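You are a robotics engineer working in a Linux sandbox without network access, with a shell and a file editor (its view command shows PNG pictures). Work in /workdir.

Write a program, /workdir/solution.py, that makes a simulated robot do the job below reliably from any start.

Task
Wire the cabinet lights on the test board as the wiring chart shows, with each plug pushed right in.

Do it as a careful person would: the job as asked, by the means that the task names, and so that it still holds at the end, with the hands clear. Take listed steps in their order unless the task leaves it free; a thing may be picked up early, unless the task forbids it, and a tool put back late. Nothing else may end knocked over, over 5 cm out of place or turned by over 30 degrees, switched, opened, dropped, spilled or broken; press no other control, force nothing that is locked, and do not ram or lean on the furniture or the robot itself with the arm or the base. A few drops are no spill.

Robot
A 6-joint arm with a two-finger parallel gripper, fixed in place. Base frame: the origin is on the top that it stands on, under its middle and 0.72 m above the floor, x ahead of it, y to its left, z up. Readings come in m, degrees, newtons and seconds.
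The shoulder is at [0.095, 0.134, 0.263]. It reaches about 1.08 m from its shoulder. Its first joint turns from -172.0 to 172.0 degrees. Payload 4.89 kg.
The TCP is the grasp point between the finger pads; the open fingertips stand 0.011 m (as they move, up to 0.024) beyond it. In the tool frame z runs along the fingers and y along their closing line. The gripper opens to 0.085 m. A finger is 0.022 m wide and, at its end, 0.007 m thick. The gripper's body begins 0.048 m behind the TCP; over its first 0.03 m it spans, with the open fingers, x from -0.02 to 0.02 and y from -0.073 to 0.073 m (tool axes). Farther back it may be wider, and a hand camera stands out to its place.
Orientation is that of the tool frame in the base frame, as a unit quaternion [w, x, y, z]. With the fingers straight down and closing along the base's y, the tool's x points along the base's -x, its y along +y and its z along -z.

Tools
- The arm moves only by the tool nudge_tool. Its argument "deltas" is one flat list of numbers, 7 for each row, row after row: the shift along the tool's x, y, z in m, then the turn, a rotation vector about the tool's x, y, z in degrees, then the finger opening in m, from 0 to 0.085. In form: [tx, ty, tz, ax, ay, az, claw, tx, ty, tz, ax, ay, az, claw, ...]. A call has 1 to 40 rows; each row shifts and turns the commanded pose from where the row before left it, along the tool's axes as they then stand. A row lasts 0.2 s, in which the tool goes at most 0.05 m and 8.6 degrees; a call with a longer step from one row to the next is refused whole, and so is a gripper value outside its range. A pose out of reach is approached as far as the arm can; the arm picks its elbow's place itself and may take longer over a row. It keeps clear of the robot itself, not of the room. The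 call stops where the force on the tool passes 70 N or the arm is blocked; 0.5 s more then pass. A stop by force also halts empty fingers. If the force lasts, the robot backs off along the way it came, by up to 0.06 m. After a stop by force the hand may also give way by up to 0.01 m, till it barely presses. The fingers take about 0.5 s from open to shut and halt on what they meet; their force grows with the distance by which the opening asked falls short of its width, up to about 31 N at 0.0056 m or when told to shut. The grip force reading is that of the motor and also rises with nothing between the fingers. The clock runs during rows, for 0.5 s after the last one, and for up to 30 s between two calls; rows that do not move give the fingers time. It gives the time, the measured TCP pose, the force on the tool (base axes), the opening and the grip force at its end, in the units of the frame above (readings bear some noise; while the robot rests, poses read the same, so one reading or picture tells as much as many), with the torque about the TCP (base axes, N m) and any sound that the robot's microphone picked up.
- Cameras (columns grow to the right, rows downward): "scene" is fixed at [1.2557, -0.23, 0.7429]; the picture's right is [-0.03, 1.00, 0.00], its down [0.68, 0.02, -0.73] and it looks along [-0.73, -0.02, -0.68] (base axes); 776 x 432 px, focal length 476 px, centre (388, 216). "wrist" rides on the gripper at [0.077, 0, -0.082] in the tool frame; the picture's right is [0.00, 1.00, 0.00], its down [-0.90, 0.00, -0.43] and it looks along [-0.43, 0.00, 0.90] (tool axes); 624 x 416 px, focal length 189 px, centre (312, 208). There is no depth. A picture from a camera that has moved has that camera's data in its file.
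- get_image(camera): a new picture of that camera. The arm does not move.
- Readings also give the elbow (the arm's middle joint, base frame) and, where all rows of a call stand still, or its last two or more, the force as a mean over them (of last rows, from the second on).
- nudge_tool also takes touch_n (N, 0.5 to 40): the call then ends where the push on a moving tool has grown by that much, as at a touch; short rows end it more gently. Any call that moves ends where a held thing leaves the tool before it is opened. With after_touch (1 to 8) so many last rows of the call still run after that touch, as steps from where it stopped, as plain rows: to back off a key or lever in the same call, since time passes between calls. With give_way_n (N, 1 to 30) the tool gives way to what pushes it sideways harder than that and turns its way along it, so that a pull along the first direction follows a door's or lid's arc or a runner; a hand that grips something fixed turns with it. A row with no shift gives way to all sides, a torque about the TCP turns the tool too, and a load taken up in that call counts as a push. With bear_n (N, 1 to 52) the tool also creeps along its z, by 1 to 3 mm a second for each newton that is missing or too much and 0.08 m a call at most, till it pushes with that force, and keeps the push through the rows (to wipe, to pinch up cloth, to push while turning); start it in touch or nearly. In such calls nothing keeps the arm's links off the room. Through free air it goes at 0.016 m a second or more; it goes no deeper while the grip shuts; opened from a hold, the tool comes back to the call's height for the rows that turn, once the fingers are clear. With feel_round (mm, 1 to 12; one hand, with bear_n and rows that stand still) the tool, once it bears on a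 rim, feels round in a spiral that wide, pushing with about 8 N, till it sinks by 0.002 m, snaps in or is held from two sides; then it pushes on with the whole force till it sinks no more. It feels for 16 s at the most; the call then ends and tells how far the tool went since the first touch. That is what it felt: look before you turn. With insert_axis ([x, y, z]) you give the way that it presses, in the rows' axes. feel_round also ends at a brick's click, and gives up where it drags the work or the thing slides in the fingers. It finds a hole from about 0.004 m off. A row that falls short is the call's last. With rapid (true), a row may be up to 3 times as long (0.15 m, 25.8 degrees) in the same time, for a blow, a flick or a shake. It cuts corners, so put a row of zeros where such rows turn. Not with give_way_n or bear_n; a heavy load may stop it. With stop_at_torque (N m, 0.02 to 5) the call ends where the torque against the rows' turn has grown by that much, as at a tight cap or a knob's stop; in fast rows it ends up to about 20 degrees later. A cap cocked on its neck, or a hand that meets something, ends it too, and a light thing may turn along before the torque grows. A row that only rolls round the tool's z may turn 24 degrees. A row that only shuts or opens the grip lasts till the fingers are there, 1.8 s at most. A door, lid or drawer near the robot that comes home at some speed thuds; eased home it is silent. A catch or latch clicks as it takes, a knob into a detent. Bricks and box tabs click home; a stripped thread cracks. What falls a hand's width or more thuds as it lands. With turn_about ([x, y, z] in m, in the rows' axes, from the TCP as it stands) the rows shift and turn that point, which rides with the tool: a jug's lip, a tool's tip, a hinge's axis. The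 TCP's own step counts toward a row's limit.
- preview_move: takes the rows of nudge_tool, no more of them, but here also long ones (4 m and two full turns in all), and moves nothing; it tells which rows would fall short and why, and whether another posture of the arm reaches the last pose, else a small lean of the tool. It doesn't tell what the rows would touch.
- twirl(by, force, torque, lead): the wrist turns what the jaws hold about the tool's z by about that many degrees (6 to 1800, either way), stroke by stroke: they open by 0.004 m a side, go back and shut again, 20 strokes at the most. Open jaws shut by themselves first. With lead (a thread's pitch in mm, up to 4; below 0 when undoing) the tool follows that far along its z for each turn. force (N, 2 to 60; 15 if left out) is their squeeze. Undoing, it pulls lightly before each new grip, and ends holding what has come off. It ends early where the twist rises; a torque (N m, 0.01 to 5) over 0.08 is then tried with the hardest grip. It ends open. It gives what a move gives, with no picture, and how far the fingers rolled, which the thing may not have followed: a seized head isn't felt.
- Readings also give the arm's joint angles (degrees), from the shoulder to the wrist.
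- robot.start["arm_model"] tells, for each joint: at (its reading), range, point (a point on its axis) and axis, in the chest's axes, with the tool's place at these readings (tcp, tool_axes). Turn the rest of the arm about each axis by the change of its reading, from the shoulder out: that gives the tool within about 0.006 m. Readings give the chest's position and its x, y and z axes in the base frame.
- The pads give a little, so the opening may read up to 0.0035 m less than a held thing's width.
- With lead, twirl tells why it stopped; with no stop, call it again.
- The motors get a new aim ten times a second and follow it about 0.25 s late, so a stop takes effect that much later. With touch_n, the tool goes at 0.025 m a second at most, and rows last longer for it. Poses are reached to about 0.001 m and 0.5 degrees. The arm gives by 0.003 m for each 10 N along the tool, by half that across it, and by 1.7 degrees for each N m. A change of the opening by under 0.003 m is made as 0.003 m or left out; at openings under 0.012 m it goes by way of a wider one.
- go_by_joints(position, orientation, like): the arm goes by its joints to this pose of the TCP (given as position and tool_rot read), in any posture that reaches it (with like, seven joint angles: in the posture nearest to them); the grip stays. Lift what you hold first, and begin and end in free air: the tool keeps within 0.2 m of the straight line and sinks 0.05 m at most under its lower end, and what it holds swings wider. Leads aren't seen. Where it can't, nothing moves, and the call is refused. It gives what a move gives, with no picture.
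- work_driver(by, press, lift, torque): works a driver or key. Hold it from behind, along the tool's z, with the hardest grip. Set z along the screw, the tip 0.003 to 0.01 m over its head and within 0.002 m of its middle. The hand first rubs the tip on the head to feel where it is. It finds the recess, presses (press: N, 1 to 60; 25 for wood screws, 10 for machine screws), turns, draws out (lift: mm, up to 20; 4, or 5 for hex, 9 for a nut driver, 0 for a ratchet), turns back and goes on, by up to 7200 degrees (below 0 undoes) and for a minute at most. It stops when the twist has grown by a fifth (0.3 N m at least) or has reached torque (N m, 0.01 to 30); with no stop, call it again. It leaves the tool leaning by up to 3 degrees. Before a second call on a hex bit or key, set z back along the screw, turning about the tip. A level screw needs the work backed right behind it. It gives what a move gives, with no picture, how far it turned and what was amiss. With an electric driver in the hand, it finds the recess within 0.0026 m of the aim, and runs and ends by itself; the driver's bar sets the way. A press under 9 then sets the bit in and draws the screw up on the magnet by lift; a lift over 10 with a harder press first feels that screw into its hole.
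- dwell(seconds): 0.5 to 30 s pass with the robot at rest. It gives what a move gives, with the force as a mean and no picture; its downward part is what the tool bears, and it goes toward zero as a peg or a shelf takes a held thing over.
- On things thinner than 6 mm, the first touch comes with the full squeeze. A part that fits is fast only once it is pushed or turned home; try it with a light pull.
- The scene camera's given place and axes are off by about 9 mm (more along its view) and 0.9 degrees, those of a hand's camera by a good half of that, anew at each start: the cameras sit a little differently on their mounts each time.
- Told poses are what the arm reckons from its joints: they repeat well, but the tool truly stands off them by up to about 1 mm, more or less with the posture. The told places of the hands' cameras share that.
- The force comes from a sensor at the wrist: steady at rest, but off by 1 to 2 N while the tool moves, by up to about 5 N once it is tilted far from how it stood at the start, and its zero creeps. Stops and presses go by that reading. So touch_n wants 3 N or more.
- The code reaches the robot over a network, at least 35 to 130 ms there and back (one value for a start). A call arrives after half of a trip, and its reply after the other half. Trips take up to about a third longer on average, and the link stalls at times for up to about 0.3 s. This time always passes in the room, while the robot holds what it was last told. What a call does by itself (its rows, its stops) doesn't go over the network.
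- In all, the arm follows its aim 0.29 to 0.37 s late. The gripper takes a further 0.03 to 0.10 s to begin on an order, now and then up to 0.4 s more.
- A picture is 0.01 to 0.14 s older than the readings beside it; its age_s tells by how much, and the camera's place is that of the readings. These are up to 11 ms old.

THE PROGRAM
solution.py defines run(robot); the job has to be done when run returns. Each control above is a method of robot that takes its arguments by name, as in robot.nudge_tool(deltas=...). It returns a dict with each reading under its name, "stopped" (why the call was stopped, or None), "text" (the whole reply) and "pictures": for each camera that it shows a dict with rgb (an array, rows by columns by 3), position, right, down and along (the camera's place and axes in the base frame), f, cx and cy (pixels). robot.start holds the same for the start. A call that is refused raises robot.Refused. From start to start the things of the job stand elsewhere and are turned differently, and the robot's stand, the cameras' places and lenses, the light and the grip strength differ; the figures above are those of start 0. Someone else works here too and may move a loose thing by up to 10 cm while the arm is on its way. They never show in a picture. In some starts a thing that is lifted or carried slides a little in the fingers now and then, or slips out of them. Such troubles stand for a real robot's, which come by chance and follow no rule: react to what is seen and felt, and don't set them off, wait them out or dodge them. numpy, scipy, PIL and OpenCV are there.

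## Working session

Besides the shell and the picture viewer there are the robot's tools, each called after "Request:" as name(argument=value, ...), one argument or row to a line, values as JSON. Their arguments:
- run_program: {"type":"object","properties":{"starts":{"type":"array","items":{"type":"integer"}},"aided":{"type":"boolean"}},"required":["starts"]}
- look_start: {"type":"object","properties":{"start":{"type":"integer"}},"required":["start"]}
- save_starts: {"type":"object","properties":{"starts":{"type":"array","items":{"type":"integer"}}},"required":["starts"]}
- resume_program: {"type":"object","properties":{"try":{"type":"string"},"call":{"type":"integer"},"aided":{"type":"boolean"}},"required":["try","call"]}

Start 0 reads:
t: 0.0
position: [0.5164, 0.0204, 0.2844]
tool_rot: [0.0, 0.0, 1.0, 0.0]
ft_force: [0.0, 0.0, 0.0]
wrist_torque: [0.0, 0.0, 0.0]
width: 0.0852
grasp_force: 0.1
joint angles: [-14.5, -2.8, 0.0, 117.0, 114.2, 90.0, -14.5]
elbow: [0.0421, 0.0121, 0.688]
chest position: [-0.0001, -0.0, 0.263]
chest axes: [[1.0, 0.0004, 0.0], [-0.0004, 1.0, 0.0], [0.0, 0.0, 1.0]]
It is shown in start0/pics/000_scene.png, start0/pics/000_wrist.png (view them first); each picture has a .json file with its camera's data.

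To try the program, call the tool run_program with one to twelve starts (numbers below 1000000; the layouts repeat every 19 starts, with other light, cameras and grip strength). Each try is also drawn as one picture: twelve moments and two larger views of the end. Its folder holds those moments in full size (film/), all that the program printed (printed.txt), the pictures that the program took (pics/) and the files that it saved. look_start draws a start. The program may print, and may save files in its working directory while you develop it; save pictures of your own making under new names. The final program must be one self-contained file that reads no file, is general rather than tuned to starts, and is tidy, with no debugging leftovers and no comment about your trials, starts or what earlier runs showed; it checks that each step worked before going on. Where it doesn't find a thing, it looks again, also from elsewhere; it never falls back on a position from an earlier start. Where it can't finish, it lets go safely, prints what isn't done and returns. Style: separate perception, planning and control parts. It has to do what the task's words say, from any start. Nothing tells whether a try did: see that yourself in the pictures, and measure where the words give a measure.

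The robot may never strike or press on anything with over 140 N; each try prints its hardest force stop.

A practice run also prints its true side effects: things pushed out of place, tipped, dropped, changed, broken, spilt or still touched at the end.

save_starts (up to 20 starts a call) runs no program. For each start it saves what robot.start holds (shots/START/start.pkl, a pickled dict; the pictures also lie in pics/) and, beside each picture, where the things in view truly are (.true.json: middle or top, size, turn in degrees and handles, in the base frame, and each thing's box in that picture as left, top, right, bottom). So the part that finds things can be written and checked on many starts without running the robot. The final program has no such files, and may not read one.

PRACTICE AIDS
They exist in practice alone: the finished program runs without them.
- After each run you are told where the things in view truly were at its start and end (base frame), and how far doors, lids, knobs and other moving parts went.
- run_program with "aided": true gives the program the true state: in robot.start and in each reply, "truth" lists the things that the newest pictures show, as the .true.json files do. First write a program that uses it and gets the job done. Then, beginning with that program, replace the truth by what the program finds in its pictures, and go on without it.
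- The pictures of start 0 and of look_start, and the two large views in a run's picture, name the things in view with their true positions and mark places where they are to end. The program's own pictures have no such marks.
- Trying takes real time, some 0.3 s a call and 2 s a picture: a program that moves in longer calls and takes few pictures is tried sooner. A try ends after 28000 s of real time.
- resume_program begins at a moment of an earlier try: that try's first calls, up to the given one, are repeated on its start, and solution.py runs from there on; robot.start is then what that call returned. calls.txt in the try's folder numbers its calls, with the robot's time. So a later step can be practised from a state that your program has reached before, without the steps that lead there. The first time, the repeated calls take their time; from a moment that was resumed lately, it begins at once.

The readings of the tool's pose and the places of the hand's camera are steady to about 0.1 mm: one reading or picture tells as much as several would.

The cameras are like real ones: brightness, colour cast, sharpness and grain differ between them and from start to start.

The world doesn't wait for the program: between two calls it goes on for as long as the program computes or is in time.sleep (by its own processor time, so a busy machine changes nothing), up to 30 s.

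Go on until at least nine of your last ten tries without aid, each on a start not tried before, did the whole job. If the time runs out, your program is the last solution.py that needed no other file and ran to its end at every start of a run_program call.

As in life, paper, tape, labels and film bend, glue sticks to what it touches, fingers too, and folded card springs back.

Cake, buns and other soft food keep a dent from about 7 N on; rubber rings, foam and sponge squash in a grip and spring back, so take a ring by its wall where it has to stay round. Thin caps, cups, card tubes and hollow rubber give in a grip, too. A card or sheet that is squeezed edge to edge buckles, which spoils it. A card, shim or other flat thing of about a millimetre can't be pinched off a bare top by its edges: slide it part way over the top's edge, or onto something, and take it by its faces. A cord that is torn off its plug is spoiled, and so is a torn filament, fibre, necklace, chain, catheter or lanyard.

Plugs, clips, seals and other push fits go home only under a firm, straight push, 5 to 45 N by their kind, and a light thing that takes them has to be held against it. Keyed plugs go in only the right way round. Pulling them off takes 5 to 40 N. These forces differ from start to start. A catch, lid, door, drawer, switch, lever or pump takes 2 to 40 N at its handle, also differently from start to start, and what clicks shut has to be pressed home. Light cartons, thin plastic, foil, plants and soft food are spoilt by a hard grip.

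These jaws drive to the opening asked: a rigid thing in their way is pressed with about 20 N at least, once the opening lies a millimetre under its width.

```bash
cd /workdir; ls -laR . | head -50; cat start0/pics/*.json; nproc; free -g; python3 -c "import cv2, scipy, numpy, sys; print(cv2.__version__, scipy.__version__, numpy.__version__, sys.version)"
```

```text
.:
total 16
drwxr-xr-x  4 agent agent 4096 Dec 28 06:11 .
drwxr-xr-x 22 root  root  4096 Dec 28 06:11 ..
drwxr-xr-x  2 agent agent 4096 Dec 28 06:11 pics
drwxr-xr-x  3 agent agent 4096 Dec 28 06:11 start0

./pics:
total 8
drwxr-xr-x 2 agent agent 4096 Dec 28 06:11 .
drwxr-xr-x 4 agent agent 4096 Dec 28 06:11 ..

./start0:
total 12
drwxr-xr-x 3 agent agent 4096 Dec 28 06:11 .
drwxr-xr-x 4 agent agent 4096 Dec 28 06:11 ..
drwxr-xr-x 2 agent agent 4096 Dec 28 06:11 pics

./start0/pics:
total 1008
drwxr-xr-x 2 agent agent   4096 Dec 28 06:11 .
drwxr-xr-x 3 agent agent   4096 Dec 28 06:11 ..
-rw-r--r-- 1 agent agent    197 Jan  1  1970 000_scene.json
-rw-r--r-- 1 agent agent 581912 Jan  1  1970 000_scene.png
-rw-r--r-- 1 agent agent    191 Jan  1  1970 000_wrist.json
-rw-r--r-- 1 agent agent 426542 Jan  1  1970 000_wrist.png
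{"position": [1.2557, -0.23, 0.7429], "right": [-0.0251, 0.9997, 0.0], "down": [0.6826, 0.0171, -0.7306], "along": [-0.7304, -0.0183, -0.6828], "f": 475.6, "cx": 388.0, "cy": 216.0, "age_s": 0.134}{"position": [0.441, 0.0203, 0.3654], "right": [-0.0009, 1.0, 0.0], "down": [0.9029, 0.0008, 0.4298], "along": [0.4298, 0.0004, -0.9029], "f": 188.9, "cx": 312.0, "cy": 208.0, "age_s": 0.126}2
               total        used        free      shared  buff/cache   available
Mem:               3           0           3           0           0           3
Swap:              0           0           0
4.12.0 1.16.1 2.3.5 3.13.15 (main, Aug  5 2026, 12:25:43) [GCC 15.3.0]
```

View /workdir/start0/pics/000_scene.png

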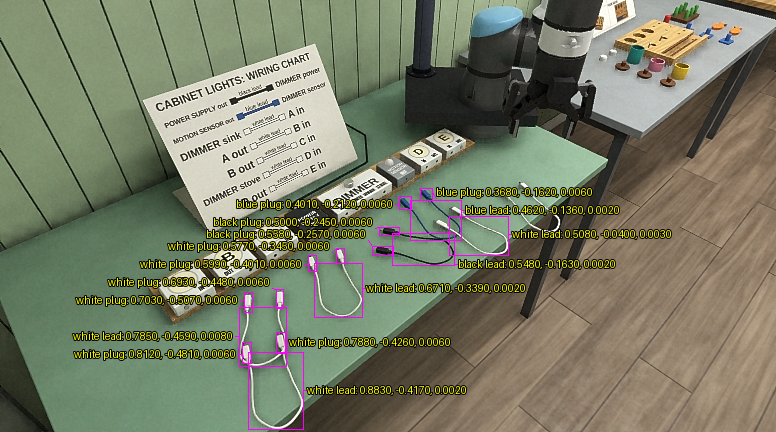

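View /workdir/start0/pics/000_wrist.png

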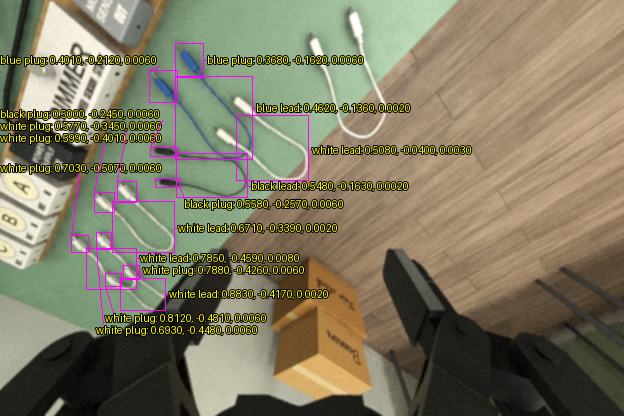

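Request:
save_starts(
  starts=[0,1,2,3,4,5,6,7,8,9,10,11,12,13,14,15,16,17,18],
)

```text
shots/0: start.pkl, pics/000_scene.true.json, pics/000_wrist.true.json
shots/1: start.pkl, pics/000_scene.true.json, pics/000_wrist.true.json
shots/2: start.pkl, pics/000_scene.true.json, pics/000_wrist.true.json
shots/3: start.pkl, pics/000_scene.true.json, pics/000_wrist.true.json
shots/4: start.pkl, pics/000_scene.true.json, pics/000_wrist.true.json
shots/5: start.pkl, pics/000_scene.true.json, pics/000_wrist.true.json
shots/6: start.pkl, pics/000_scene.true.json, pics/000_wrist.true.json
start 7: the simulator could not run this start; take another
shots/8: start.pkl, pics/000_scene.true.json, pics/000_wrist.true.json
shots/9: start.pkl, pics/000_scene.true.json, pics/000_wrist.true.json
shots/10: start.pkl, pics/000_scene.true.json, pics/000_wrist.true.json
shots/11: start.pkl, pics/000_scene.true.json, pics/000_wrist.true.json
shots/12: start.pkl, pics/000_scene.true.json, pics/000_wrist.true.json
shots/13: start.pkl, pics/000_scene.true.json, pics/000_wrist.true.json
shots/14: start.pkl, pics/000_scene.true.json, pics/000_wrist.true.json
shots/15: start.pkl, pics/000_scene.true.json, pics/000_wrist.true.json
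shots/16: start.pkl, pics/000_scene.true.json, pics/000_wrist.true.json
shots/17: start.pkl, pics/000_scene.true.json, pics/000_wrist.true.json
shots/18: start.pkl, pics/000_scene.true.json, pics/000_wrist.true.json
```

```bash
cd /workdir; ls shots/0 shots/0/pics; cat shots/0/pics/000_scene.true.json; echo; cat shots/0/pics/000_wrist.true.json; python3 -c "
import pickle
s=pickle.load(open('shots/0/start.pkl','rb'))
for k,v in s.items():
    if k!='pictures': print(k,v)
for k,v in s['pictures'].items():
    print(k,{a:(b if a!='rgb' else b.shape) for a,b in v.items()})
"
```

```text
shots/0:
pics
start.pkl

shots/0/pics:
000_scene.json
000_scene.png
000_scene.true.json
000_wrist.json
000_wrist.png
000_wrist.true.json
{"time_s": 0.0, "things": [{"name": "white lead", "centre": [0.883, -0.417, 0.002], "corners": [[0.909, -0.373, 0.002], [0.807, -0.418, 0.006], [0.831, -0.473, 0.006], [0.934, -0.416, 0.002]], "top_z": 0.006, "box": [248, 352, 303, 429]}, {"name": "white plug", "centre": [0.812, -0.481, 0.006], "size": [0.012, 0.012, 0.045], "yaw": 114.0, "tilt": 90, "foot_top_z": [0.0, 0.012], "box": [242, 342, 251, 363]}, {"name": "white plug", "centre": [0.788, -0.426, 0.006], "size": [0.012, 0.012, 0.045], "yaw": 114.0, "tilt": 90, "foot_top_z": [0.0, 0.012], "box": [276, 332, 285, 353]}, {"name": "white lead", "centre": [0.785, -0.459, 0.008], "corners": [[0.818, -0.421, 0.016], [0.713, -0.444, 0.006], [0.723, -0.503, 0.006], [0.829, -0.481, 0.009]], "top_z": 0.016, "box": [239, 307, 286, 366]}, {"name": "white plug", "centre": [0.703, -0.507, 0.006], "size": [0.012, 0.012, 0.045], "yaw": 100.0, "tilt": 90, "foot_top_z": [0.0, 0.012], "box": [244, 292, 252, 312]}, {"name": "white plug", "centre": [0.693, -0.448, 0.006], "size": [0.012, 0.012, 0.045], "yaw": 100.0, "tilt":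 90, "foot_top_z": [0.0, 0.012], "box": [276, 289, 283, 308]}, {"name": "white lead", "centre": [0.671, -0.339, 0.002], "corners": [[0.698, -0.295, 0.002], [0.595, -0.337, 0.006], [0.618, -0.393, 0.006], [0.723, -0.338, 0.002]], "top_z": 0.006, "box": [314, 263, 362, 317]}, {"name": "white plug", "centre": [0.599, -0.401, 0.006], "size": [0.012, 0.012, 0.045], "yaw": 112.0, "tilt": 90, "foot_top_z": [0.0, 0.012], "box": [308, 255, 316, 271]}, {"name": "white plug", "centre": [0.577, -0.345, 0.006], "size": [0.012, 0.012, 0.045], "yaw": 112.0, "tilt": 90, "foot_top_z": [0.0, 0.012], "box": [336, 248, 344, 263]}, {"name": "black lead", "centre": [0.548, -0.163, 0.002], "corners": [[0.577, -0.12, 0.002], [0.527, -0.116, 0.002], [0.504, -0.225, 0.006], [0.562, -0.237, 0.006]], "top_z": 0.006, "box": [392, 233, 454, 265]}, {"name": "black plug", "centre": [0.558, -0.257, 0.006], "size": [0.012, 0.012, 0.045], "yaw": 168.0, "tilt": 90, "foot_top_z": [0.0, 0.012], "box": [372, 246, 393, 255]}, {"name": "black plug", "centre": [0.5, -0.245, 0.006], "size": [0.012, 0.012, 0.045], "yaw": 168.0, "tilt": 90, "foot_top_z": [0.0, 0.012], "box": [379, 227, 399, 235]}, {"name": "blue lead", "centre": [0.462, -0.136, 0.002], "corners": [[0.484, -0.087, 0.002], [0.387, -0.149, 0.006], [0.419, -0.2, 0.006], [0.511, -0.134, 0.002]], "top_z": 0.006, "box": [410, 200, 461, 240]}, {"name": "blue plug", "centre": [0.401, -0.212, 0.006], "size": [0.012, 0.012, 0.049], "yaw": 123.0, "tilt": 90, "foot_top_z": [0.0, 0.012], "box": [399, 196, 411, 209]}, {"name": "blue plug", "centre": [0.368, -0.162, 0.006], "size": [0.012, 0.012, 0.049], "yaw": 123.0, "tilt": 90, "foot_top_z": [0.0, 0.012], "box": [420, 188, 432, 200]}, {"name": "white lead", "centre": [0.508, -0.04, 0.003], "corners": [[0.553, -0.015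, 0.001], [0.51, 0.012, 0.002], [0.44, -0.075, 0.006], [0.487, -0.113, 0.007]], "top_z": 0.007, "box": [449, 216, 508, 255]}]}
{"time_s": 0.0, "things": [{"name": "white lead", "centre": [0.883, -0.417, 0.002], "corners": [[0.909, -0.373, 0.002], [0.807, -0.418, 0.006], [0.831, -0.473, 0.006], [0.934, -0.416, 0.002]], "top_z": 0.006, "box": [120, 278, 165, 310]}, {"name": "white plug", "centre": [0.812, -0.481, 0.006], "size": [0.012, 0.012, 0.045], "yaw": 114.0, "tilt": 90, "foot_top_z": [0.0, 0.012], "box": [105, 273, 121, 286]}, {"name": "white plug", "centre": [0.788, -0.426, 0.006], "size": [0.012, 0.012, 0.045], "yaw": 114.0, "tilt": 90, "foot_top_z": [0.0, 0.012], "box": [123, 265, 139, 279]}, {"name": "white lead", "centre": [0.785, -0.459, 0.008], "corners": [[0.818, -0.421, 0.016], [0.713, -0.444, 0.006], [0.723, -0.503, 0.006], [0.829, -0.481, 0.009]], "top_z": 0.016, "box": [86, 248, 136, 289]}, {"name": "white plug", "centre": [0.703, -0.507, 0.006], "size": [0.012, 0.012, 0.045], "yaw": 100.0, "tilt": 90, "foot_top_z": [0.0, 0.012], "box": [71, 235, 88, 252]}, {"name": "white plug", "centre": [0.693, -0.448, 0.006], "size": [0.012, 0.012, 0.045], "yaw": 100.0, "tilt": 90, "foot_top_z": [0.0, 0.012], "box": [96, 232, 111, 249]}, {"name": "white lead", "centre": [0.671, -0.339, 0.002], "corners": [[0.698, -0.295, 0.002], [0.595, -0.337, 0.006], [0.618, -0.393, 0.006], [0.723, -0.338, 0.002]], "top_z": 0.006, "box": [112, 201, 174, 252]}, {"name": "white plug", "centre": [0.599, -0.401, 0.006], "size": [0.012, 0.012, 0.045], "yaw": 112.0, "tilt": 90, "foot_top_z": [0.0, 0.012], "box": [94, 192, 114, 212]}, {"name": "white plug", "centre": [0.577, -0.345, 0.006], "size": [0.012, 0.012, 0.045], "yaw": 112.0, "tilt": 90, "foot_top_z": [0.0, 0.012], "box": [117, 181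, 136, 202]}, {"name": "black lead", "centre": [0.548, -0.163, 0.002], "corners": [[0.577, -0.12, 0.002], [0.527, -0.116, 0.002], [0.504, -0.225, 0.006], [0.562, -0.237, 0.006]], "top_z": 0.006, "box": [176, 153, 247, 197]}, {"name": "black plug", "centre": [0.558, -0.257, 0.006], "size": [0.012, 0.012, 0.045], "yaw": 168.0, "tilt": 90, "foot_top_z": [0.0, 0.012], "box": [155, 178, 180, 187]}, {"name": "black plug", "centre": [0.5, -0.245, 0.006], "size": [0.012, 0.012, 0.045], "yaw": 168.0, "tilt": 90, "foot_top_z": [0.0, 0.012], "box": [150, 147, 177, 156]}, {"name": "blue lead", "centre": [0.462, -0.136, 0.002], "corners": [[0.484, -0.087, 0.002], [0.387, -0.149, 0.006], [0.419, -0.2, 0.006], [0.511, -0.134, 0.002]], "top_z": 0.006, "box": [175, 76, 252, 159]}, {"name": "blue plug", "centre": [0.401, -0.212, 0.006], "size": [0.012, 0.012, 0.049], "yaw": 123.0, "tilt": 90, "foot_top_z": [0.0, 0.012], "box": [149, 70, 177, 102]}, {"name": "blue plug", "centre": [0.368, -0.162, 0.006], "size": [0.012, 0.012, 0.049], "yaw": 123.0, "tilt": 90, "foot_top_z": [0.0, 0.012], "box": [175, 43, 203, 77]}, {"name": "white lead", "centre": [0.508, -0.04, 0.003], "corners": [[0.553, -0.015, 0.001], [0.51, 0.012, 0.002], [0.44, -0.075, 0.006], [0.487, -0.113, 0.007]], "top_z": 0.007, "box": [236, 115, 308, 180]}]}stopped None
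text t: 0.0
position: [0.5164, 0.0204, 0.2844]
tool_rot: [0.0, 0.0, 1.0, 0.0]
ft_force: [0.0, 0.0, 0.0]
wrist_torque: [0.0, 0.0, 0.0]
width: 0.0852
grasp_force: 0.1
joint angles: [-14.5, -2.8, 0.0, 117.0, 114.2, 90.0, -14.5]
elbow: [0.0421, 0.0121, 0.688]
chest position: [-0.0001, -0.0, 0.263]
chest axes: [[1.0, 0.0004, 0.0], [-0.0004, 1.0, 0.0], [0.0, 0.0, 1.0]]
t 0.0
position [0.5164, 0.0204, 0.2844]
tool_rot [0.0, 0.0, 1.0, 0.0]
ft_force [0.0, 0.0, 0.0]
wrist_torque [0.0, 0.0, 0.0]
width 0.0852
grasp_force 0.1
joint angles [-14.5, -2.8, 0.0, 117.0, 114.2, 90.0, -14.5]
elbow [0.0421, 0.0121, 0.688]
chest position [-0.0001, -0.0, 0.263]
chest axes [[1.0, 0.0004, 0.0], [-0.0004, 1.0, 0.0], [0.0, 0.0, 1.0]]
arm_model {'at': [-14.5, -2.77, 0.0, 117.01, 114.23, 90.01, -14.51], 'range': [[-170.0, 170.0], [-95.0, 112.0], [0.0, 0.0], [2.0, 164.0], [-66.0, 273.0], [-170.0, 170.0], [-175.0, 175.0]], 'point': [[0.06, 0.0, 0.0], [0.0945, 0.1336, 0.0], [0.0945, 0.1336, 0.0], [0.0419, 0.0119, 0.4245], [0.3879, -0.0776, 0.2636], [0.4197, 0.0454, 0.2636], [0.5165, 0.0204, 0.1636]], 'axis': [[0.0, 0.0, 1.0], [0.2503, 0.9682, 0.0], [0.0, 0.0, 0.0], [0.2503, 0.9682, 0.0], [-0.2503, -0.9682, 0.0], [-0.9682, 0.2503, 0.0001], [-0.0002, -0.0001, -1.0]], 'slides': [False, False, False, False, False, False, False], 'tcp': [0.5165, 0.0203, 0.0216], 'tool_axes': [[-1.0, -0.0003, 0.0002], [-0.0003, 1.0, -0.0001], [-0.0002, -0.0001, -1.0]]}
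scene {'position': array([ 1.2557, -0.23  ,  0.7429]), 'right': array([-0.0251,  0.9997,  0.    ]), 'down': array([ 0.6826,  0.0171, -0.7306]), 'along': array([-0.7304, -0.0183, -0.6828]), 'f': 475.6, 'cx': 388.0, 'cy': 216.0, 'age_s': 0.134, 'rgb': (432, 776, 3)}
wrist {'position': array([0.441 , 0.0203, 0.3654]), 'right': array([-9.e-04,  1.e+00,  0.e+00]), 'down': array([9.029e-01, 8.000e-04, 4.298e-01]), 'along': array([ 4.298e-01,  4.000e-04, -9.029e-01]), 'f': 188.9, 'cx': 312.0, 'cy': 208.0, 'age_s': 0.126, 'rgb': (416, 624, 3)}
```

```bash
cd /workdir; mkdir -p w; python3 -c "
import cv2
im=cv2.imread('shots/0/pics/000_scene.png')
cv2.imwrite('w/a.png',cv2.resize(im[30:432,120:620],None,fx=3,fy=3,interpolation=cv2.INTER_CUBIC))
"
```

```text
(no output)
```

View /workdir/w/a.png

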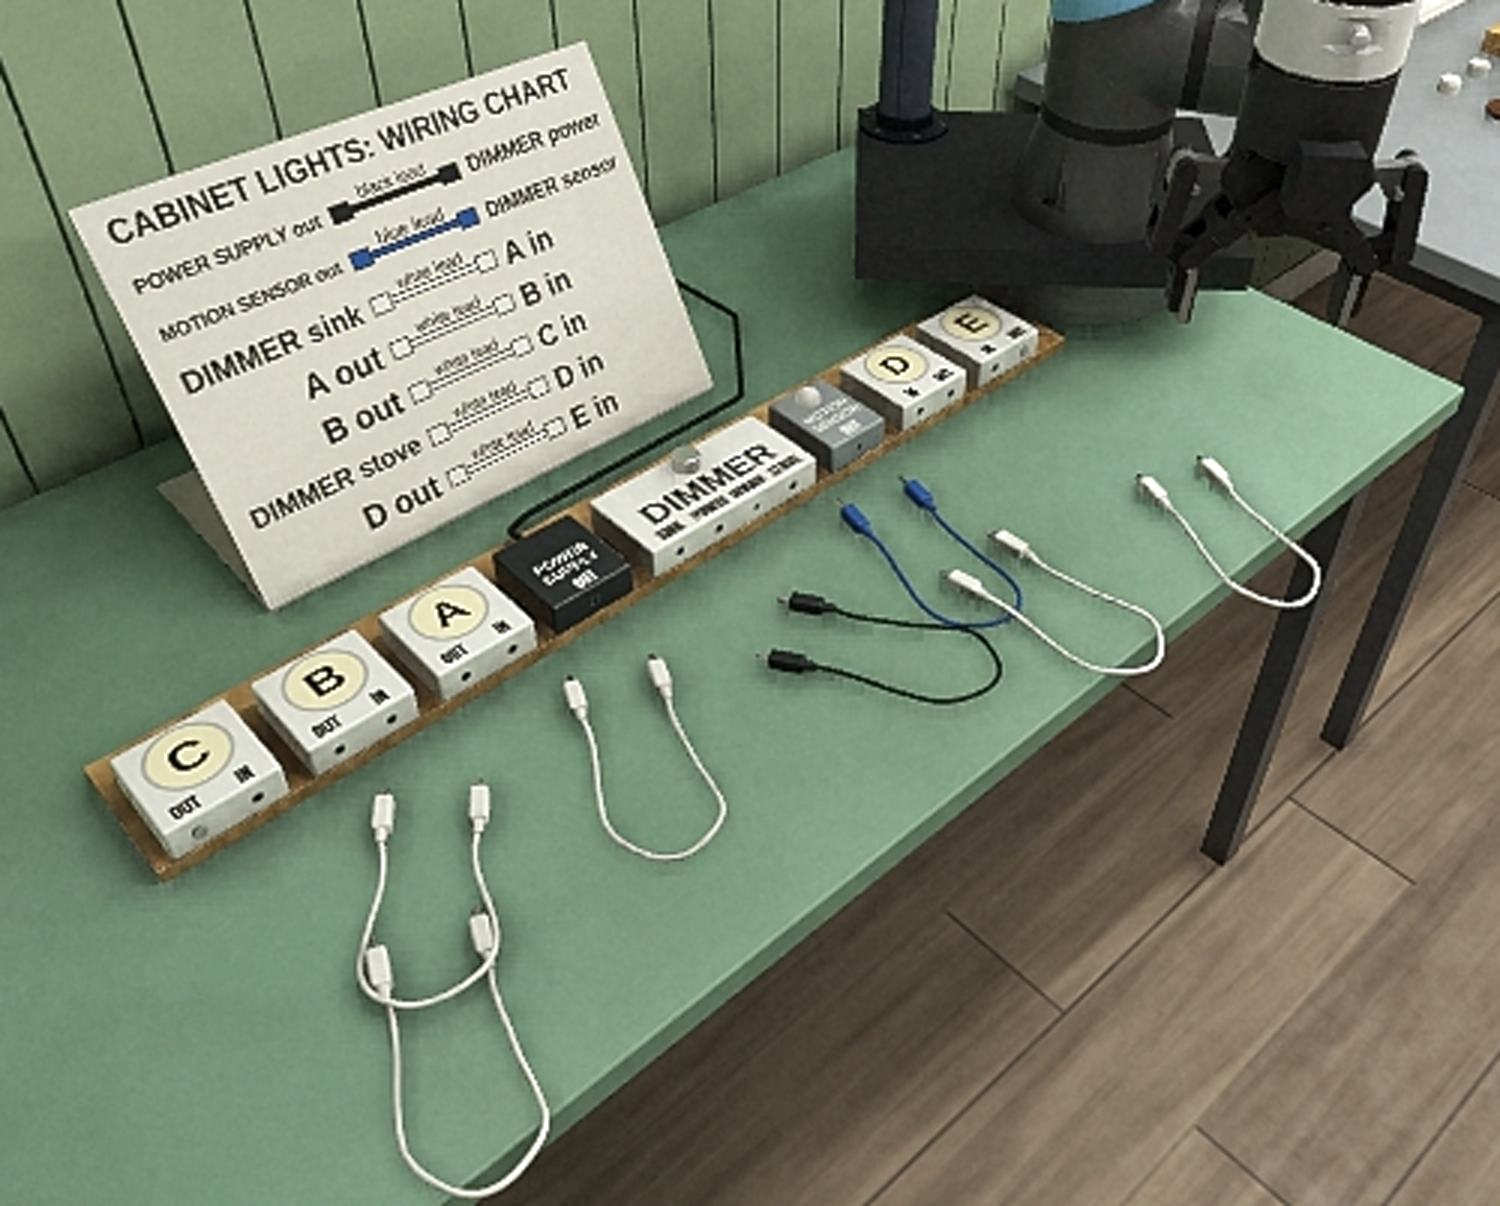

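```bash
cd /workdir; python3 -c "
import cv2, numpy as np
ids=[0,1,2,3,4,5,6,8,9,10,11,12,13,14,15,16,17,18]
for k in range(0,18,6):
    ims=[cv2.imread(f'shots/{i}/pics/000_scene.png') for i in ids[k:k+6]]
    for im,i in zip(ims,ids[k:k+6]): cv2.putText(im,str(i),(5,25),0,1,(0,0,255),2)
    print([im.shape for im in ims])
    cv2.imwrite(f'w/m{k//6}.png',np.vstack([np.hstack(ims[j:j+2]) for j in (0,2,4)]))
"
```

```text
[(432, 776, 3), (432, 776, 3), (432, 776, 3), (432, 776, 3), (432, 776, 3), (432, 776, 3)]
[(432, 776, 3), (432, 776, 3), (432, 776, 3), (432, 776, 3), (432, 776, 3), (432, 776, 3)]
[(432, 776, 3), (432, 776, 3), (432, 776, 3), (432, 776, 3), (432, 776, 3), (432, 776, 3)]
```

View /workdir/w/m0.png

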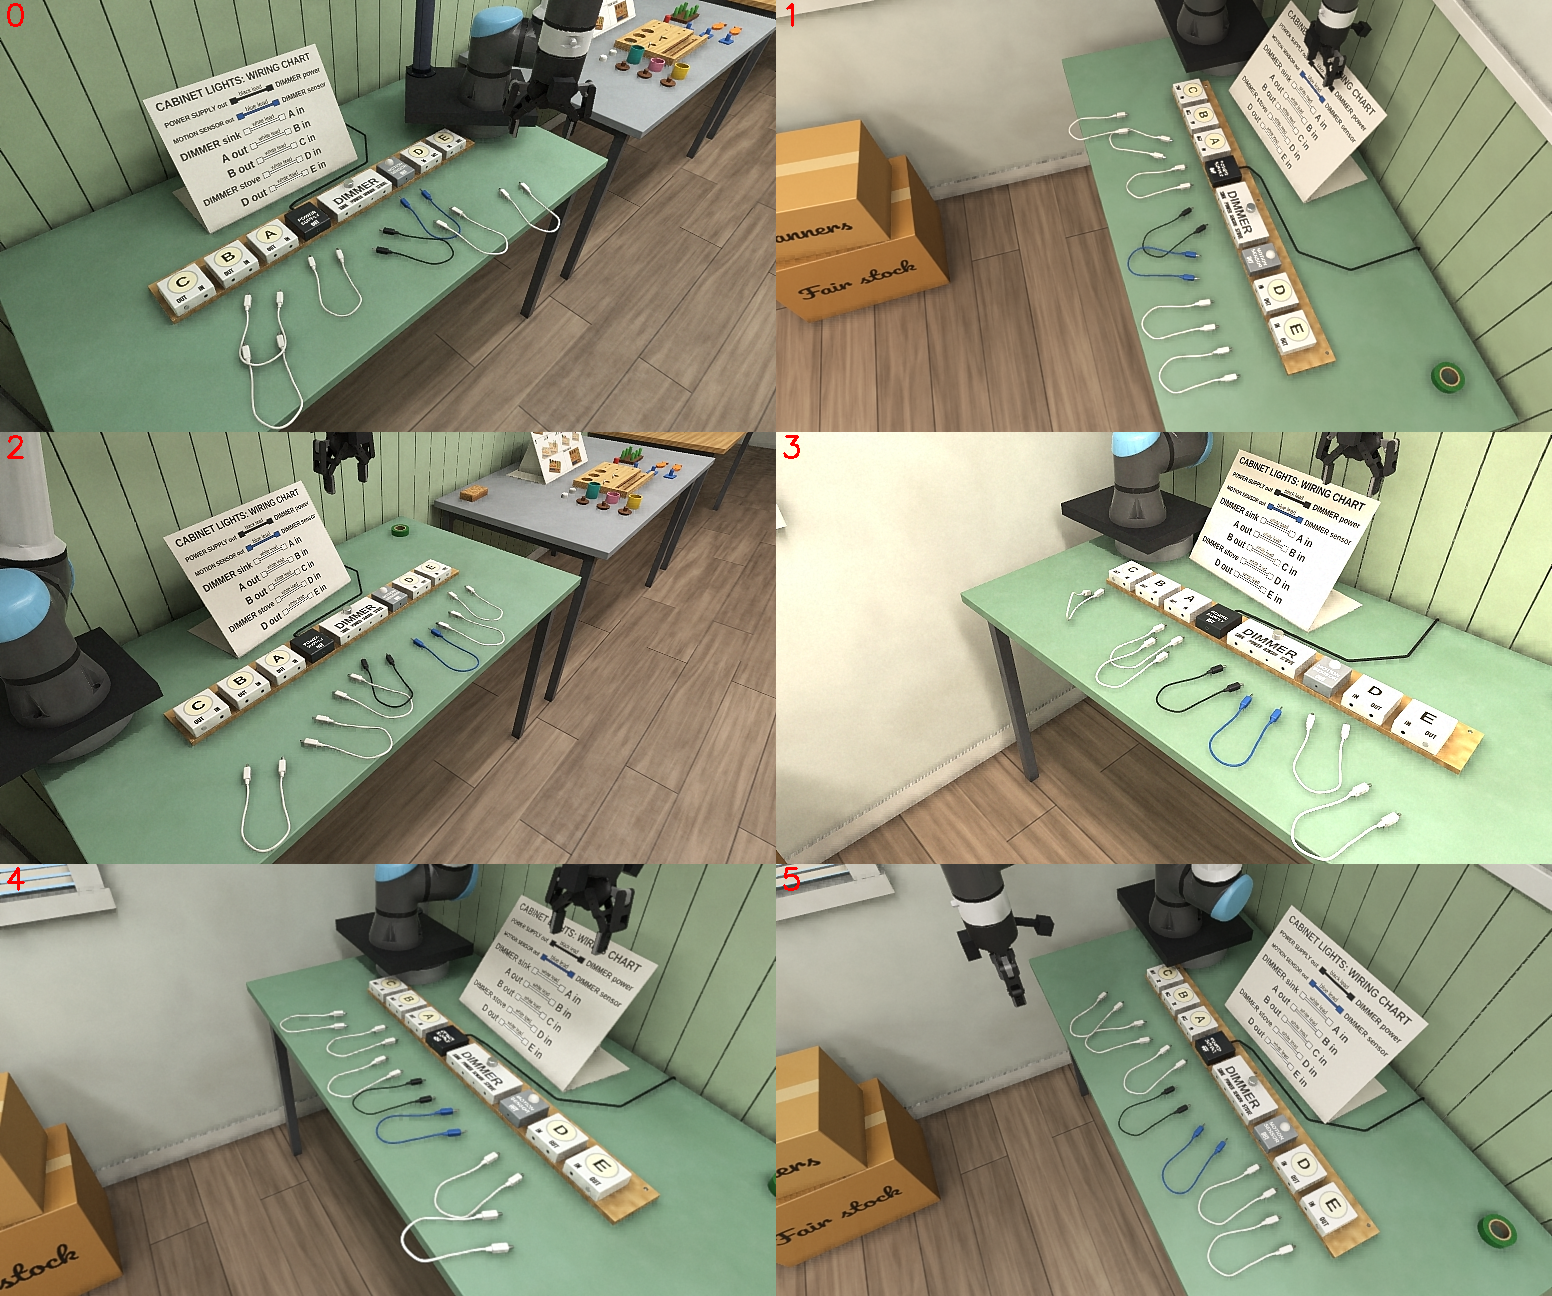

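View /workdir/w/m1.png

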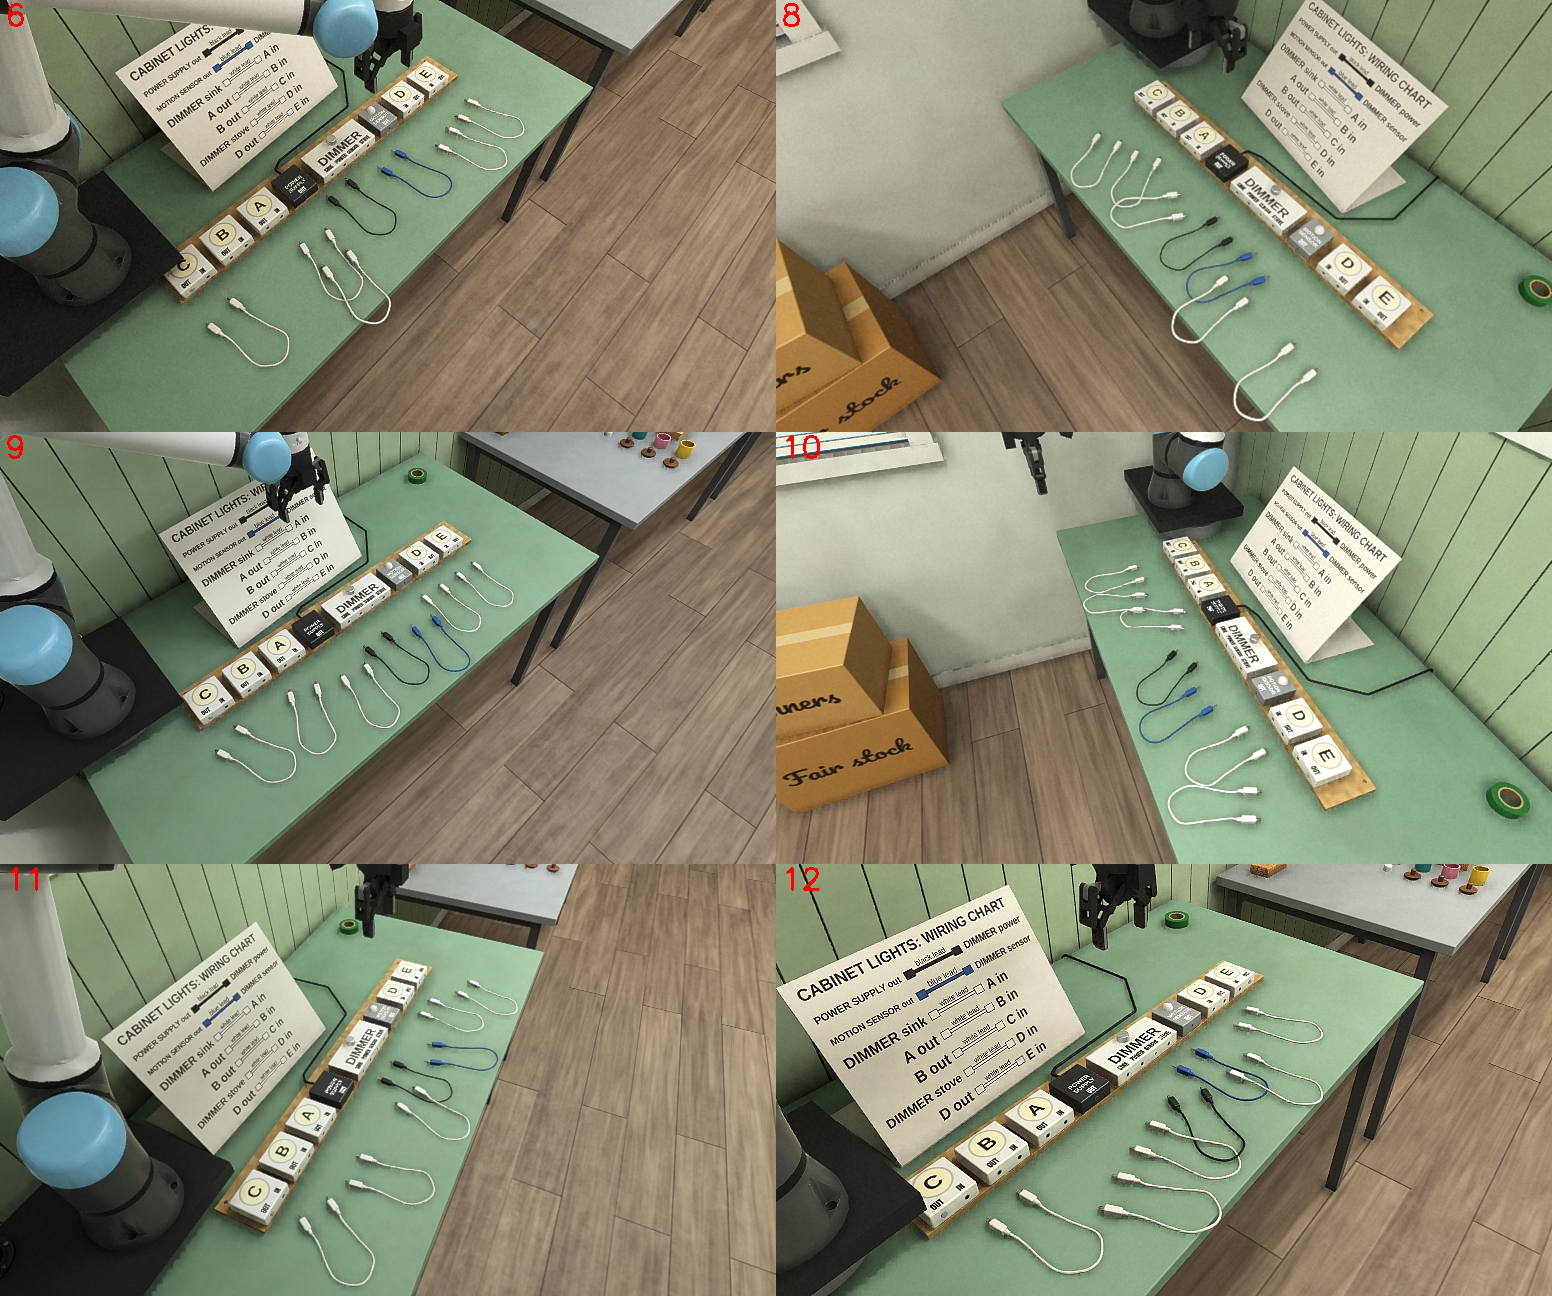

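View /workdir/w/m2.png

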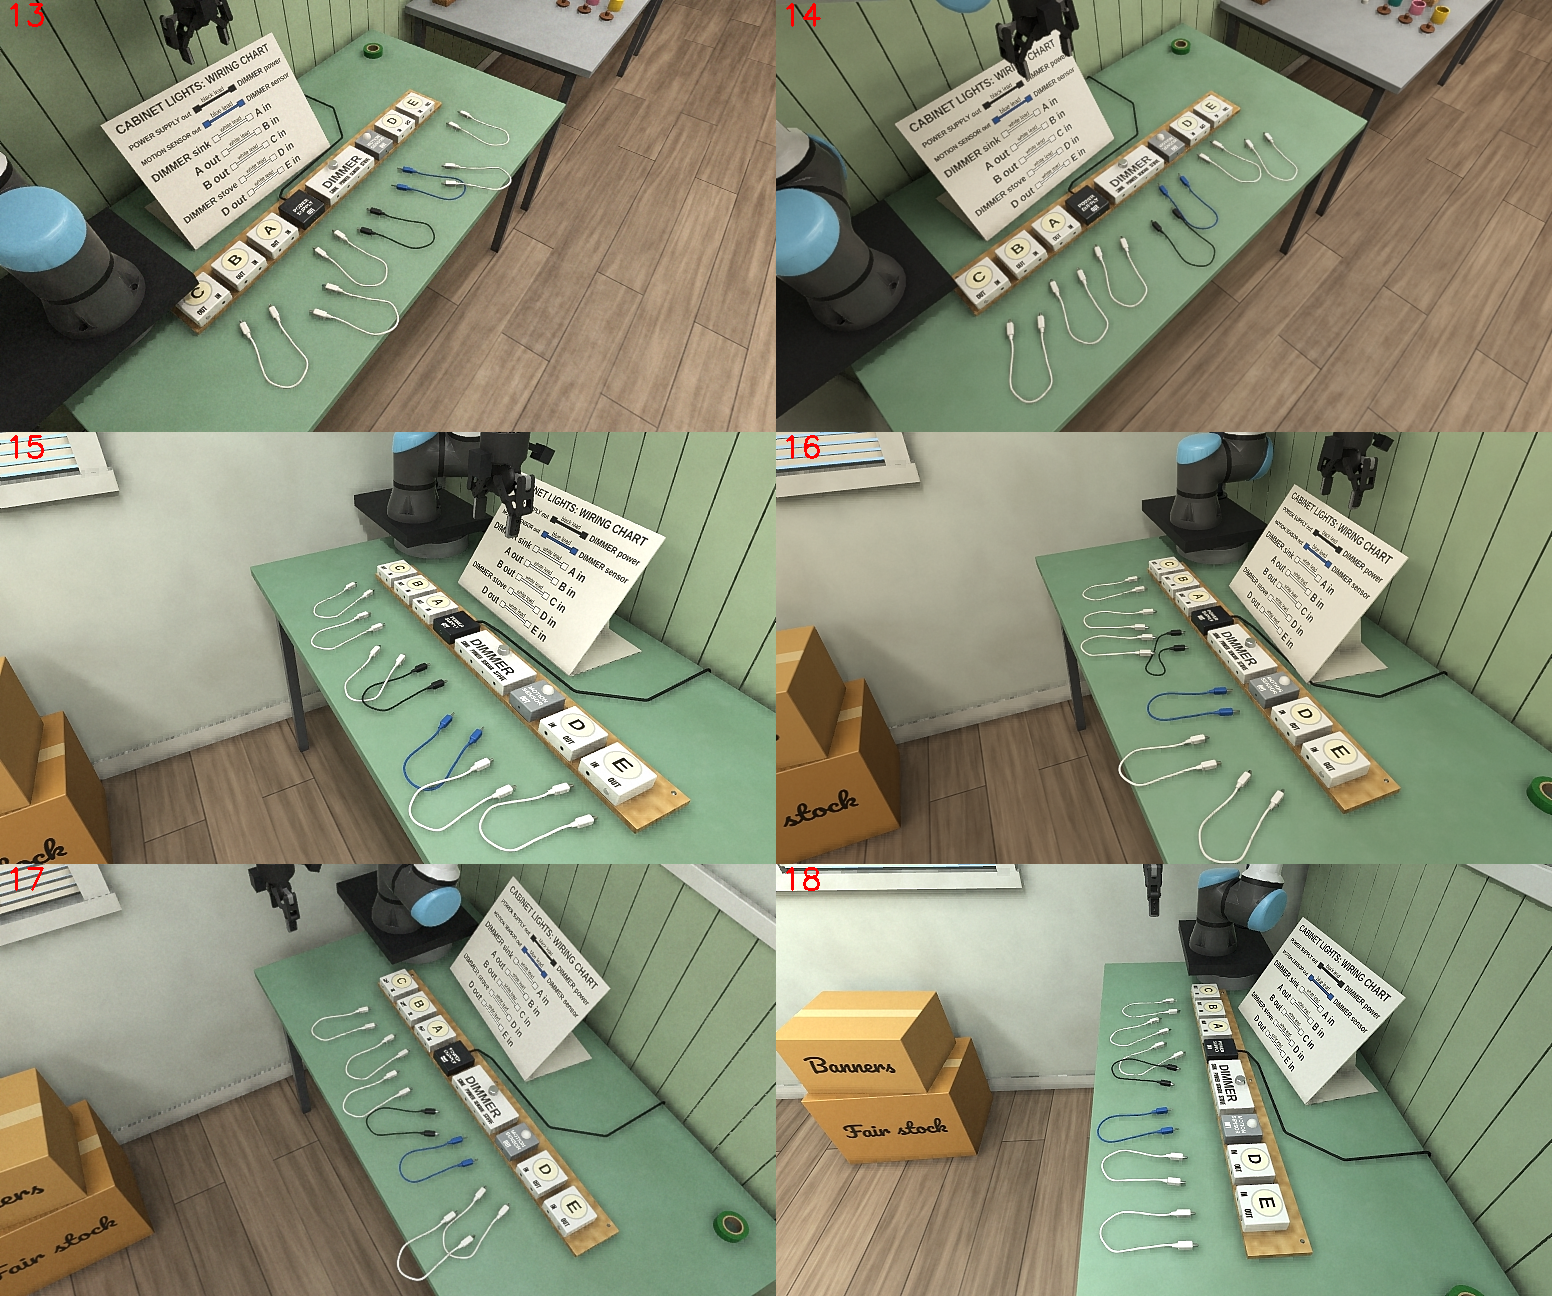

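```bash
cd /workdir; python3 -c "
import json,pickle,collections
for i in [0,1,2,3,4,5,6,8,9,10,11,12,13,14,15,16,17,18]:
    t=json.load(open(f'shots/{i}/pics/000_scene.true.json'))['things']
    s=pickle.load(open(f'shots/{i}/start.pkl','rb'))
    print(i,dict(collections.Counter(x['name'] for x in t)), s['position'], s['tool_rot'], s['joint angles'], s['chest position'], s['pictures']['wrist']['f'], s['pictures']['wrist']['rgb'].shape)
    print('    ',[(x['centre'],x.get('yaw'),x.get('tilt')) for x in t if 'plug' in x['name'] and (abs(x['centre'][2]-0.006)>0.0005 or x['tilt']!=90)], [ (x['name'],x) for x in t if 'plug' not in x['name'] and 'lead' not in x['name']])
"
```

```text
0 {'white lead': 4, 'white plug': 6, 'black lead': 1, 'black plug': 2, 'blue lead': 1, 'blue plug': 2} [0.5164, 0.0204, 0.2844] [0.0, 0.0, 1.0, 0.0] [-14.5, -2.8, 0.0, 117.0, 114.2, 90.0, -14.5] [-0.0001, -0.0, 0.263] 188.9 (416, 624, 3)
     [] []
1 {'white lead': 4, 'white plug': 6, 'black lead': 1, 'black plug': 2, 'blue lead': 1, 'blue plug': 2} [-0.098, 0.3748, 0.2414] [0.002, 0.001, 1.0, 0.0] [93.7, -7.1, 0.0, 127.9, 120.9, 90.2, 93.8] [-0.0001, 0.0, 0.263] 188.9 (416, 624, 3)
     [([0.361, 0.232, 0.006], 82.0, 89), ([0.298, 0.648, 0.006], 65.0, 88)] []
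2 {'white lead': 4, 'white plug': 6, 'black lead': 1, 'black plug': 2, 'blue lead': 1, 'blue plug': 2} [0.186, 0.608, 0.3563] [0.0, 0.001, 1.0, 0.001] [65.8, 16.5, 0.0, 84.1, 100.7, 90.0, 65.9] [-0.0001, -0.0, 0.2632] 188.9 (416, 624, 3)
     [([0.34, 0.453, 0.007], 104.0, 88)] []
3 {'white lead': 4, 'white plug': 6, 'black lead': 1, 'black plug': 2, 'blue lead': 1, 'blue plug': 2} [0.0182, 0.5413, 0.3174] [0.0, 0.001, 1.0, 0.0] [80.2, 7.4, 0.0, 101.2, 108.6, 90.0, 80.2] [-0.0, -0.0002, 0.2632] 188.9 (416, 624, 3)
     [([0.314, 0.085, 0.011], 22.0, 66)] []
4 {'white lead': 4, 'white plug': 6, 'black lead': 1, 'black plug': 2, 'blue lead': 1, 'blue plug': 2} [0.0954, 0.6397, 0.3589] [0.0, 0.001, 1.0, 0.0] [74.7, 19.2, 0.0, 80.1, 99.3, 90.0, 74.7] [-0.0015, 0.0001, 0.2633] 188.9 (416, 624, 3)
     [] []
5 {'white lead': 4, 'white plug': 6, 'black lead': 1, 'black plug': 2, 'blue lead': 1, 'blue plug': 2} [0.5542, 0.3078, 0.3265] [0.0, 0.001, 1.0, 0.0] [18.5, 12.5, 0.0, 93.7, 106.2, 90.0, 18.6] [-0.0015, -0.0, 0.2632] 188.9 (416, 624, 3)
     [] []
6 {'white lead': 4, 'white plug': 6, 'black lead': 1, 'black plug': 2, 'blue lead': 1, 'blue plug': 2} [0.2553, 0.5951, 0.2873] [0.0, 0.001, 1.0, 0.0] [59.5, 19.7, 0.0, 90.3, 110.0, 90.0, 59.5] [0.0, 0.0, 0.2633] 188.9 (416, 624, 3)
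     [([0.349, 0.312, 0.006], 79.0, 88)] []
8 {'white lead': 4, 'white plug': 6, 'black lead': 1, 'black plug': 2, 'blue lead': 1, 'blue plug': 2} [0.2455, 0.4065, 0.3327] [0.0, 0.001, 1.0, 0.0] [48.0, -6.7, 0.0, 113.1, 106.4, 90.0, 48.1] [0.0, -0.0, 0.263] 188.9 (416, 624, 3)
     [([0.352, 0.432, 0.006], 59.0, 89)] []
9 {'white lead': 4, 'white plug': 6, 'black lead': 1, 'black plug': 2, 'blue lead': 1, 'blue plug': 2} [0.0169, 0.5603, 0.2424] [0.0, 0.0, 1.0, 0.0] [80.6, 14.0, 0.0, 105.1, 119.1, 90.0, 80.6] [-0.0001, 0.0002, 0.2631] 188.9 (416, 624, 3)
     [] []
10 {'white lead': 4, 'white plug': 6, 'black lead': 1, 'black plug': 2, 'blue lead': 1, 'blue plug': 2} [0.457, 0.1843, 0.3106] [0.0, 0.0, 1.0, 0.0] [7.0, -6.9, 0.0, 116.7, 109.7, 90.0, 7.0] [-0.0012, 0.0001, 0.2629] 188.9 (416, 624, 3)
     [([0.29, 0.356, 0.006], 68.0, 89)] []
11 {'white lead': 4, 'white plug': 6, 'black lead': 1, 'black plug': 2, 'blue lead': 1, 'blue plug': 2} [0.2367, 0.5926, 0.343] [0.0, 0.001, 1.0, 0.001] [60.9, 16.5, 0.0, 86.1, 102.7, 89.9, 61.0] [0.0, -0.0001, 0.263] 188.9 (416, 624, 3)
     [([0.376, 0.488, 0.007], 73.0, 88)] []
12 {'white lead': 4, 'white plug': 6, 'black lead': 1, 'black plug': 2, 'blue lead': 1, 'blue plug': 2} [0.0993, 0.5736, 0.2655] [0.0, 0.0, 1.0, 0.0] [72.6, 14.2, 0.0, 101.0, 115.3, 90.0, 72.7] [-0.0001, -0.0001, 0.263] 188.9 (416, 624, 3)
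     [([0.248, 0.477, 0.007], 103.0, 88)] []
13 {'white lead': 4, 'white plug': 6, 'black lead': 1, 'black plug': 2, 'blue lead': 1, 'blue plug': 2} [-0.1196, 0.4585, 0.2956] [-0.001, 0.0, 1.0, -0.002] [95.6, 1.7, 0.0, 110.8, 112.4, 89.9, 95.6] [-0.0002, 0.0001, 0.263] 188.9 (416, 624, 3)
     [] []
14 {'white lead': 4, 'white plug': 6, 'black lead': 1, 'black plug': 2, 'blue lead': 1, 'blue plug': 2} [0.0851, 0.4665, 0.3718] [0.0, 0.001, 1.0, 0.0] [70.3, -5.1, 0.0, 105.7, 100.6, 90.0, 70.3] [-0.0001, -0.0, 0.2632] 188.9 (416, 624, 3)
     [] []
15 {'white lead': 4, 'white plug': 6, 'black lead': 1, 'black plug': 2, 'blue lead': 1, 'blue plug': 2} [0.2107, 0.552, 0.3067] [0.0, 0.002, 1.0, 0.0] [61.2, 11.8, 0.0, 97.7, 109.4, 90.0, 61.3] [0.0, 0.0001, 0.2632] 188.9 (416, 624, 3)
     [([0.35, 0.474, 0.007], 129.0, 88)] []
16 {'white lead': 4, 'white plug': 6, 'black lead': 1, 'black plug': 2, 'blue lead': 1, 'blue plug': 2} [-0.0543, 0.4471, 0.3015] [0.0, 0.001, 1.0, 0.0] [87.5, -3.1, 0.0, 114.6, 111.5, 90.0, 87.5] [-0.0001, -0.0, 0.263] 188.9 (416, 624, 3)
     [([0.381, 0.437, 0.006], 66.0, 91)] []
17 {'white lead': 4, 'white plug': 6, 'black lead': 1, 'black plug': 2, 'blue lead': 1, 'blue plug': 2} [0.4212, 0.136, 0.3397] [-0.001, 0.001, 1.0, 0.0] [0.2, -16.1, 0.0, 119.3, 103.1, 90.0, 0.3] [-0.0016, 0.0001, 0.2631] 188.9 (416, 624, 3)
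     [] []
18 {'white lead': 4, 'white plug': 6, 'black lead': 1, 'black plug': 2, 'blue lead': 1, 'blue plug': 2} [0.266, 0.3611, 0.368] [-0.001, 0.0, 1.0, 0.0] [41.5, -12.5, 0.0, 112.5, 99.9, 90.0, 41.5] [-0.0001, 0.0001, 0.263] 188.9 (416, 624, 3)
     [([0.227, 0.486, 0.007], 71.0, 88)] []
```

Request:
look_start(
  start=3,
)

```text
t: 0.0
position: [0.0182, 0.5413, 0.3174]
tool_rot: [0.0, 0.001, 1.0, 0.0]
ft_force: [0.0, 0.0, 0.0]
wrist_torque: [0.0, 0.0, 0.0]
width: 0.0853
grasp_force: 0.0
joint angles: [80.2, 7.4, 0.0, 101.2, 108.6, 90.0, 80.2]
elbow: [0.0628, 0.0551, 0.6851]
chest position: [-0.0, -0.0002, 0.2632]
chest axes: [[1.0, -0.0002, 0.0], [0.0002, 1.0, 0.0], [0.0, 0.0, 1.0]]
pictures: runs/002_start3/pics/000_scene.png, runs/002_start3/pics/000_wrist.png
```

View /workdir/runs/002_start3/pics/000_scene.png

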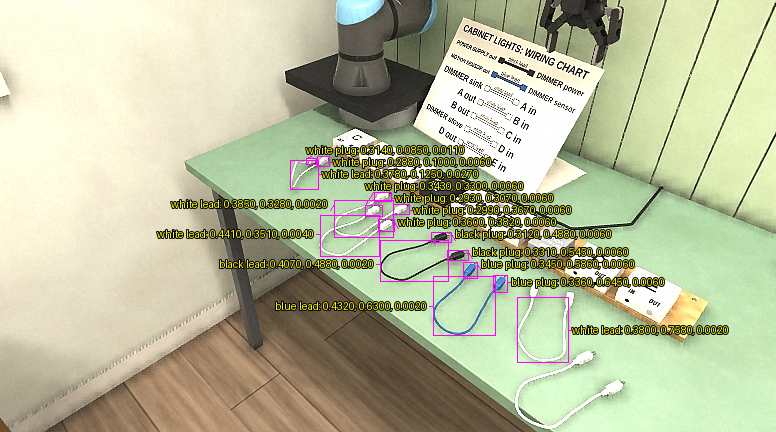

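```bash
cd /workdir; cat > w/ortho.py <<'E'
import cv2, numpy as np, pickle, json
def proj(c,P):
    d=np.asarray(P,float)-c['position']
    z=d@c['along']
    return np.stack([c['cx']+c['f']*(d@c['right'])/z, c['cy']+c['f']*(d@c['down'])/z],-1)
def ortho(c,x0,x1,y0,y1,z,res):
    xs=np.arange(x0,x1,res); ys=np.arange(y1,y0,-res)
    X,Y=np.meshgrid(xs,ys)
    P=np.stack([X,Y,np.full_like(X,z)],-1)
    uv=proj(c,P).astype(np.float32)
    return cv2.remap(np.ascontiguousarray(c['rgb'][...,::-1]),uv[...,0]-0.5,uv[...,1]-0.5,cv2.INTER_CUBIC)
if __name__=='__main__':
    ids=[0,1,2,3,4,5,6,8,9,10,11,12,13,14,15,16,17,18]
    ims=[]
    for i in ids:
        s=pickle.load(open(f'shots/{i}/start.pkl','rb'))
        c=s['pictures']['scene']
        im=ortho(c,-0.2,0.8,-0.2,1.1,0.005,0.0028) if i else ortho(c,0,1.0,-0.9,0.4,0.005,0.0028)
        cv2.putText(im,str(i),(5,25),0,1,(0,0,255),2)
        ims.append(im[:464,:357])
    cv2.imwrite('w/a.png',np.vstack([np.hstack(ims[j:j+6]) for j in (0,6,12)]))
E
python3 w/ortho.py
```

```text
(no output)
```

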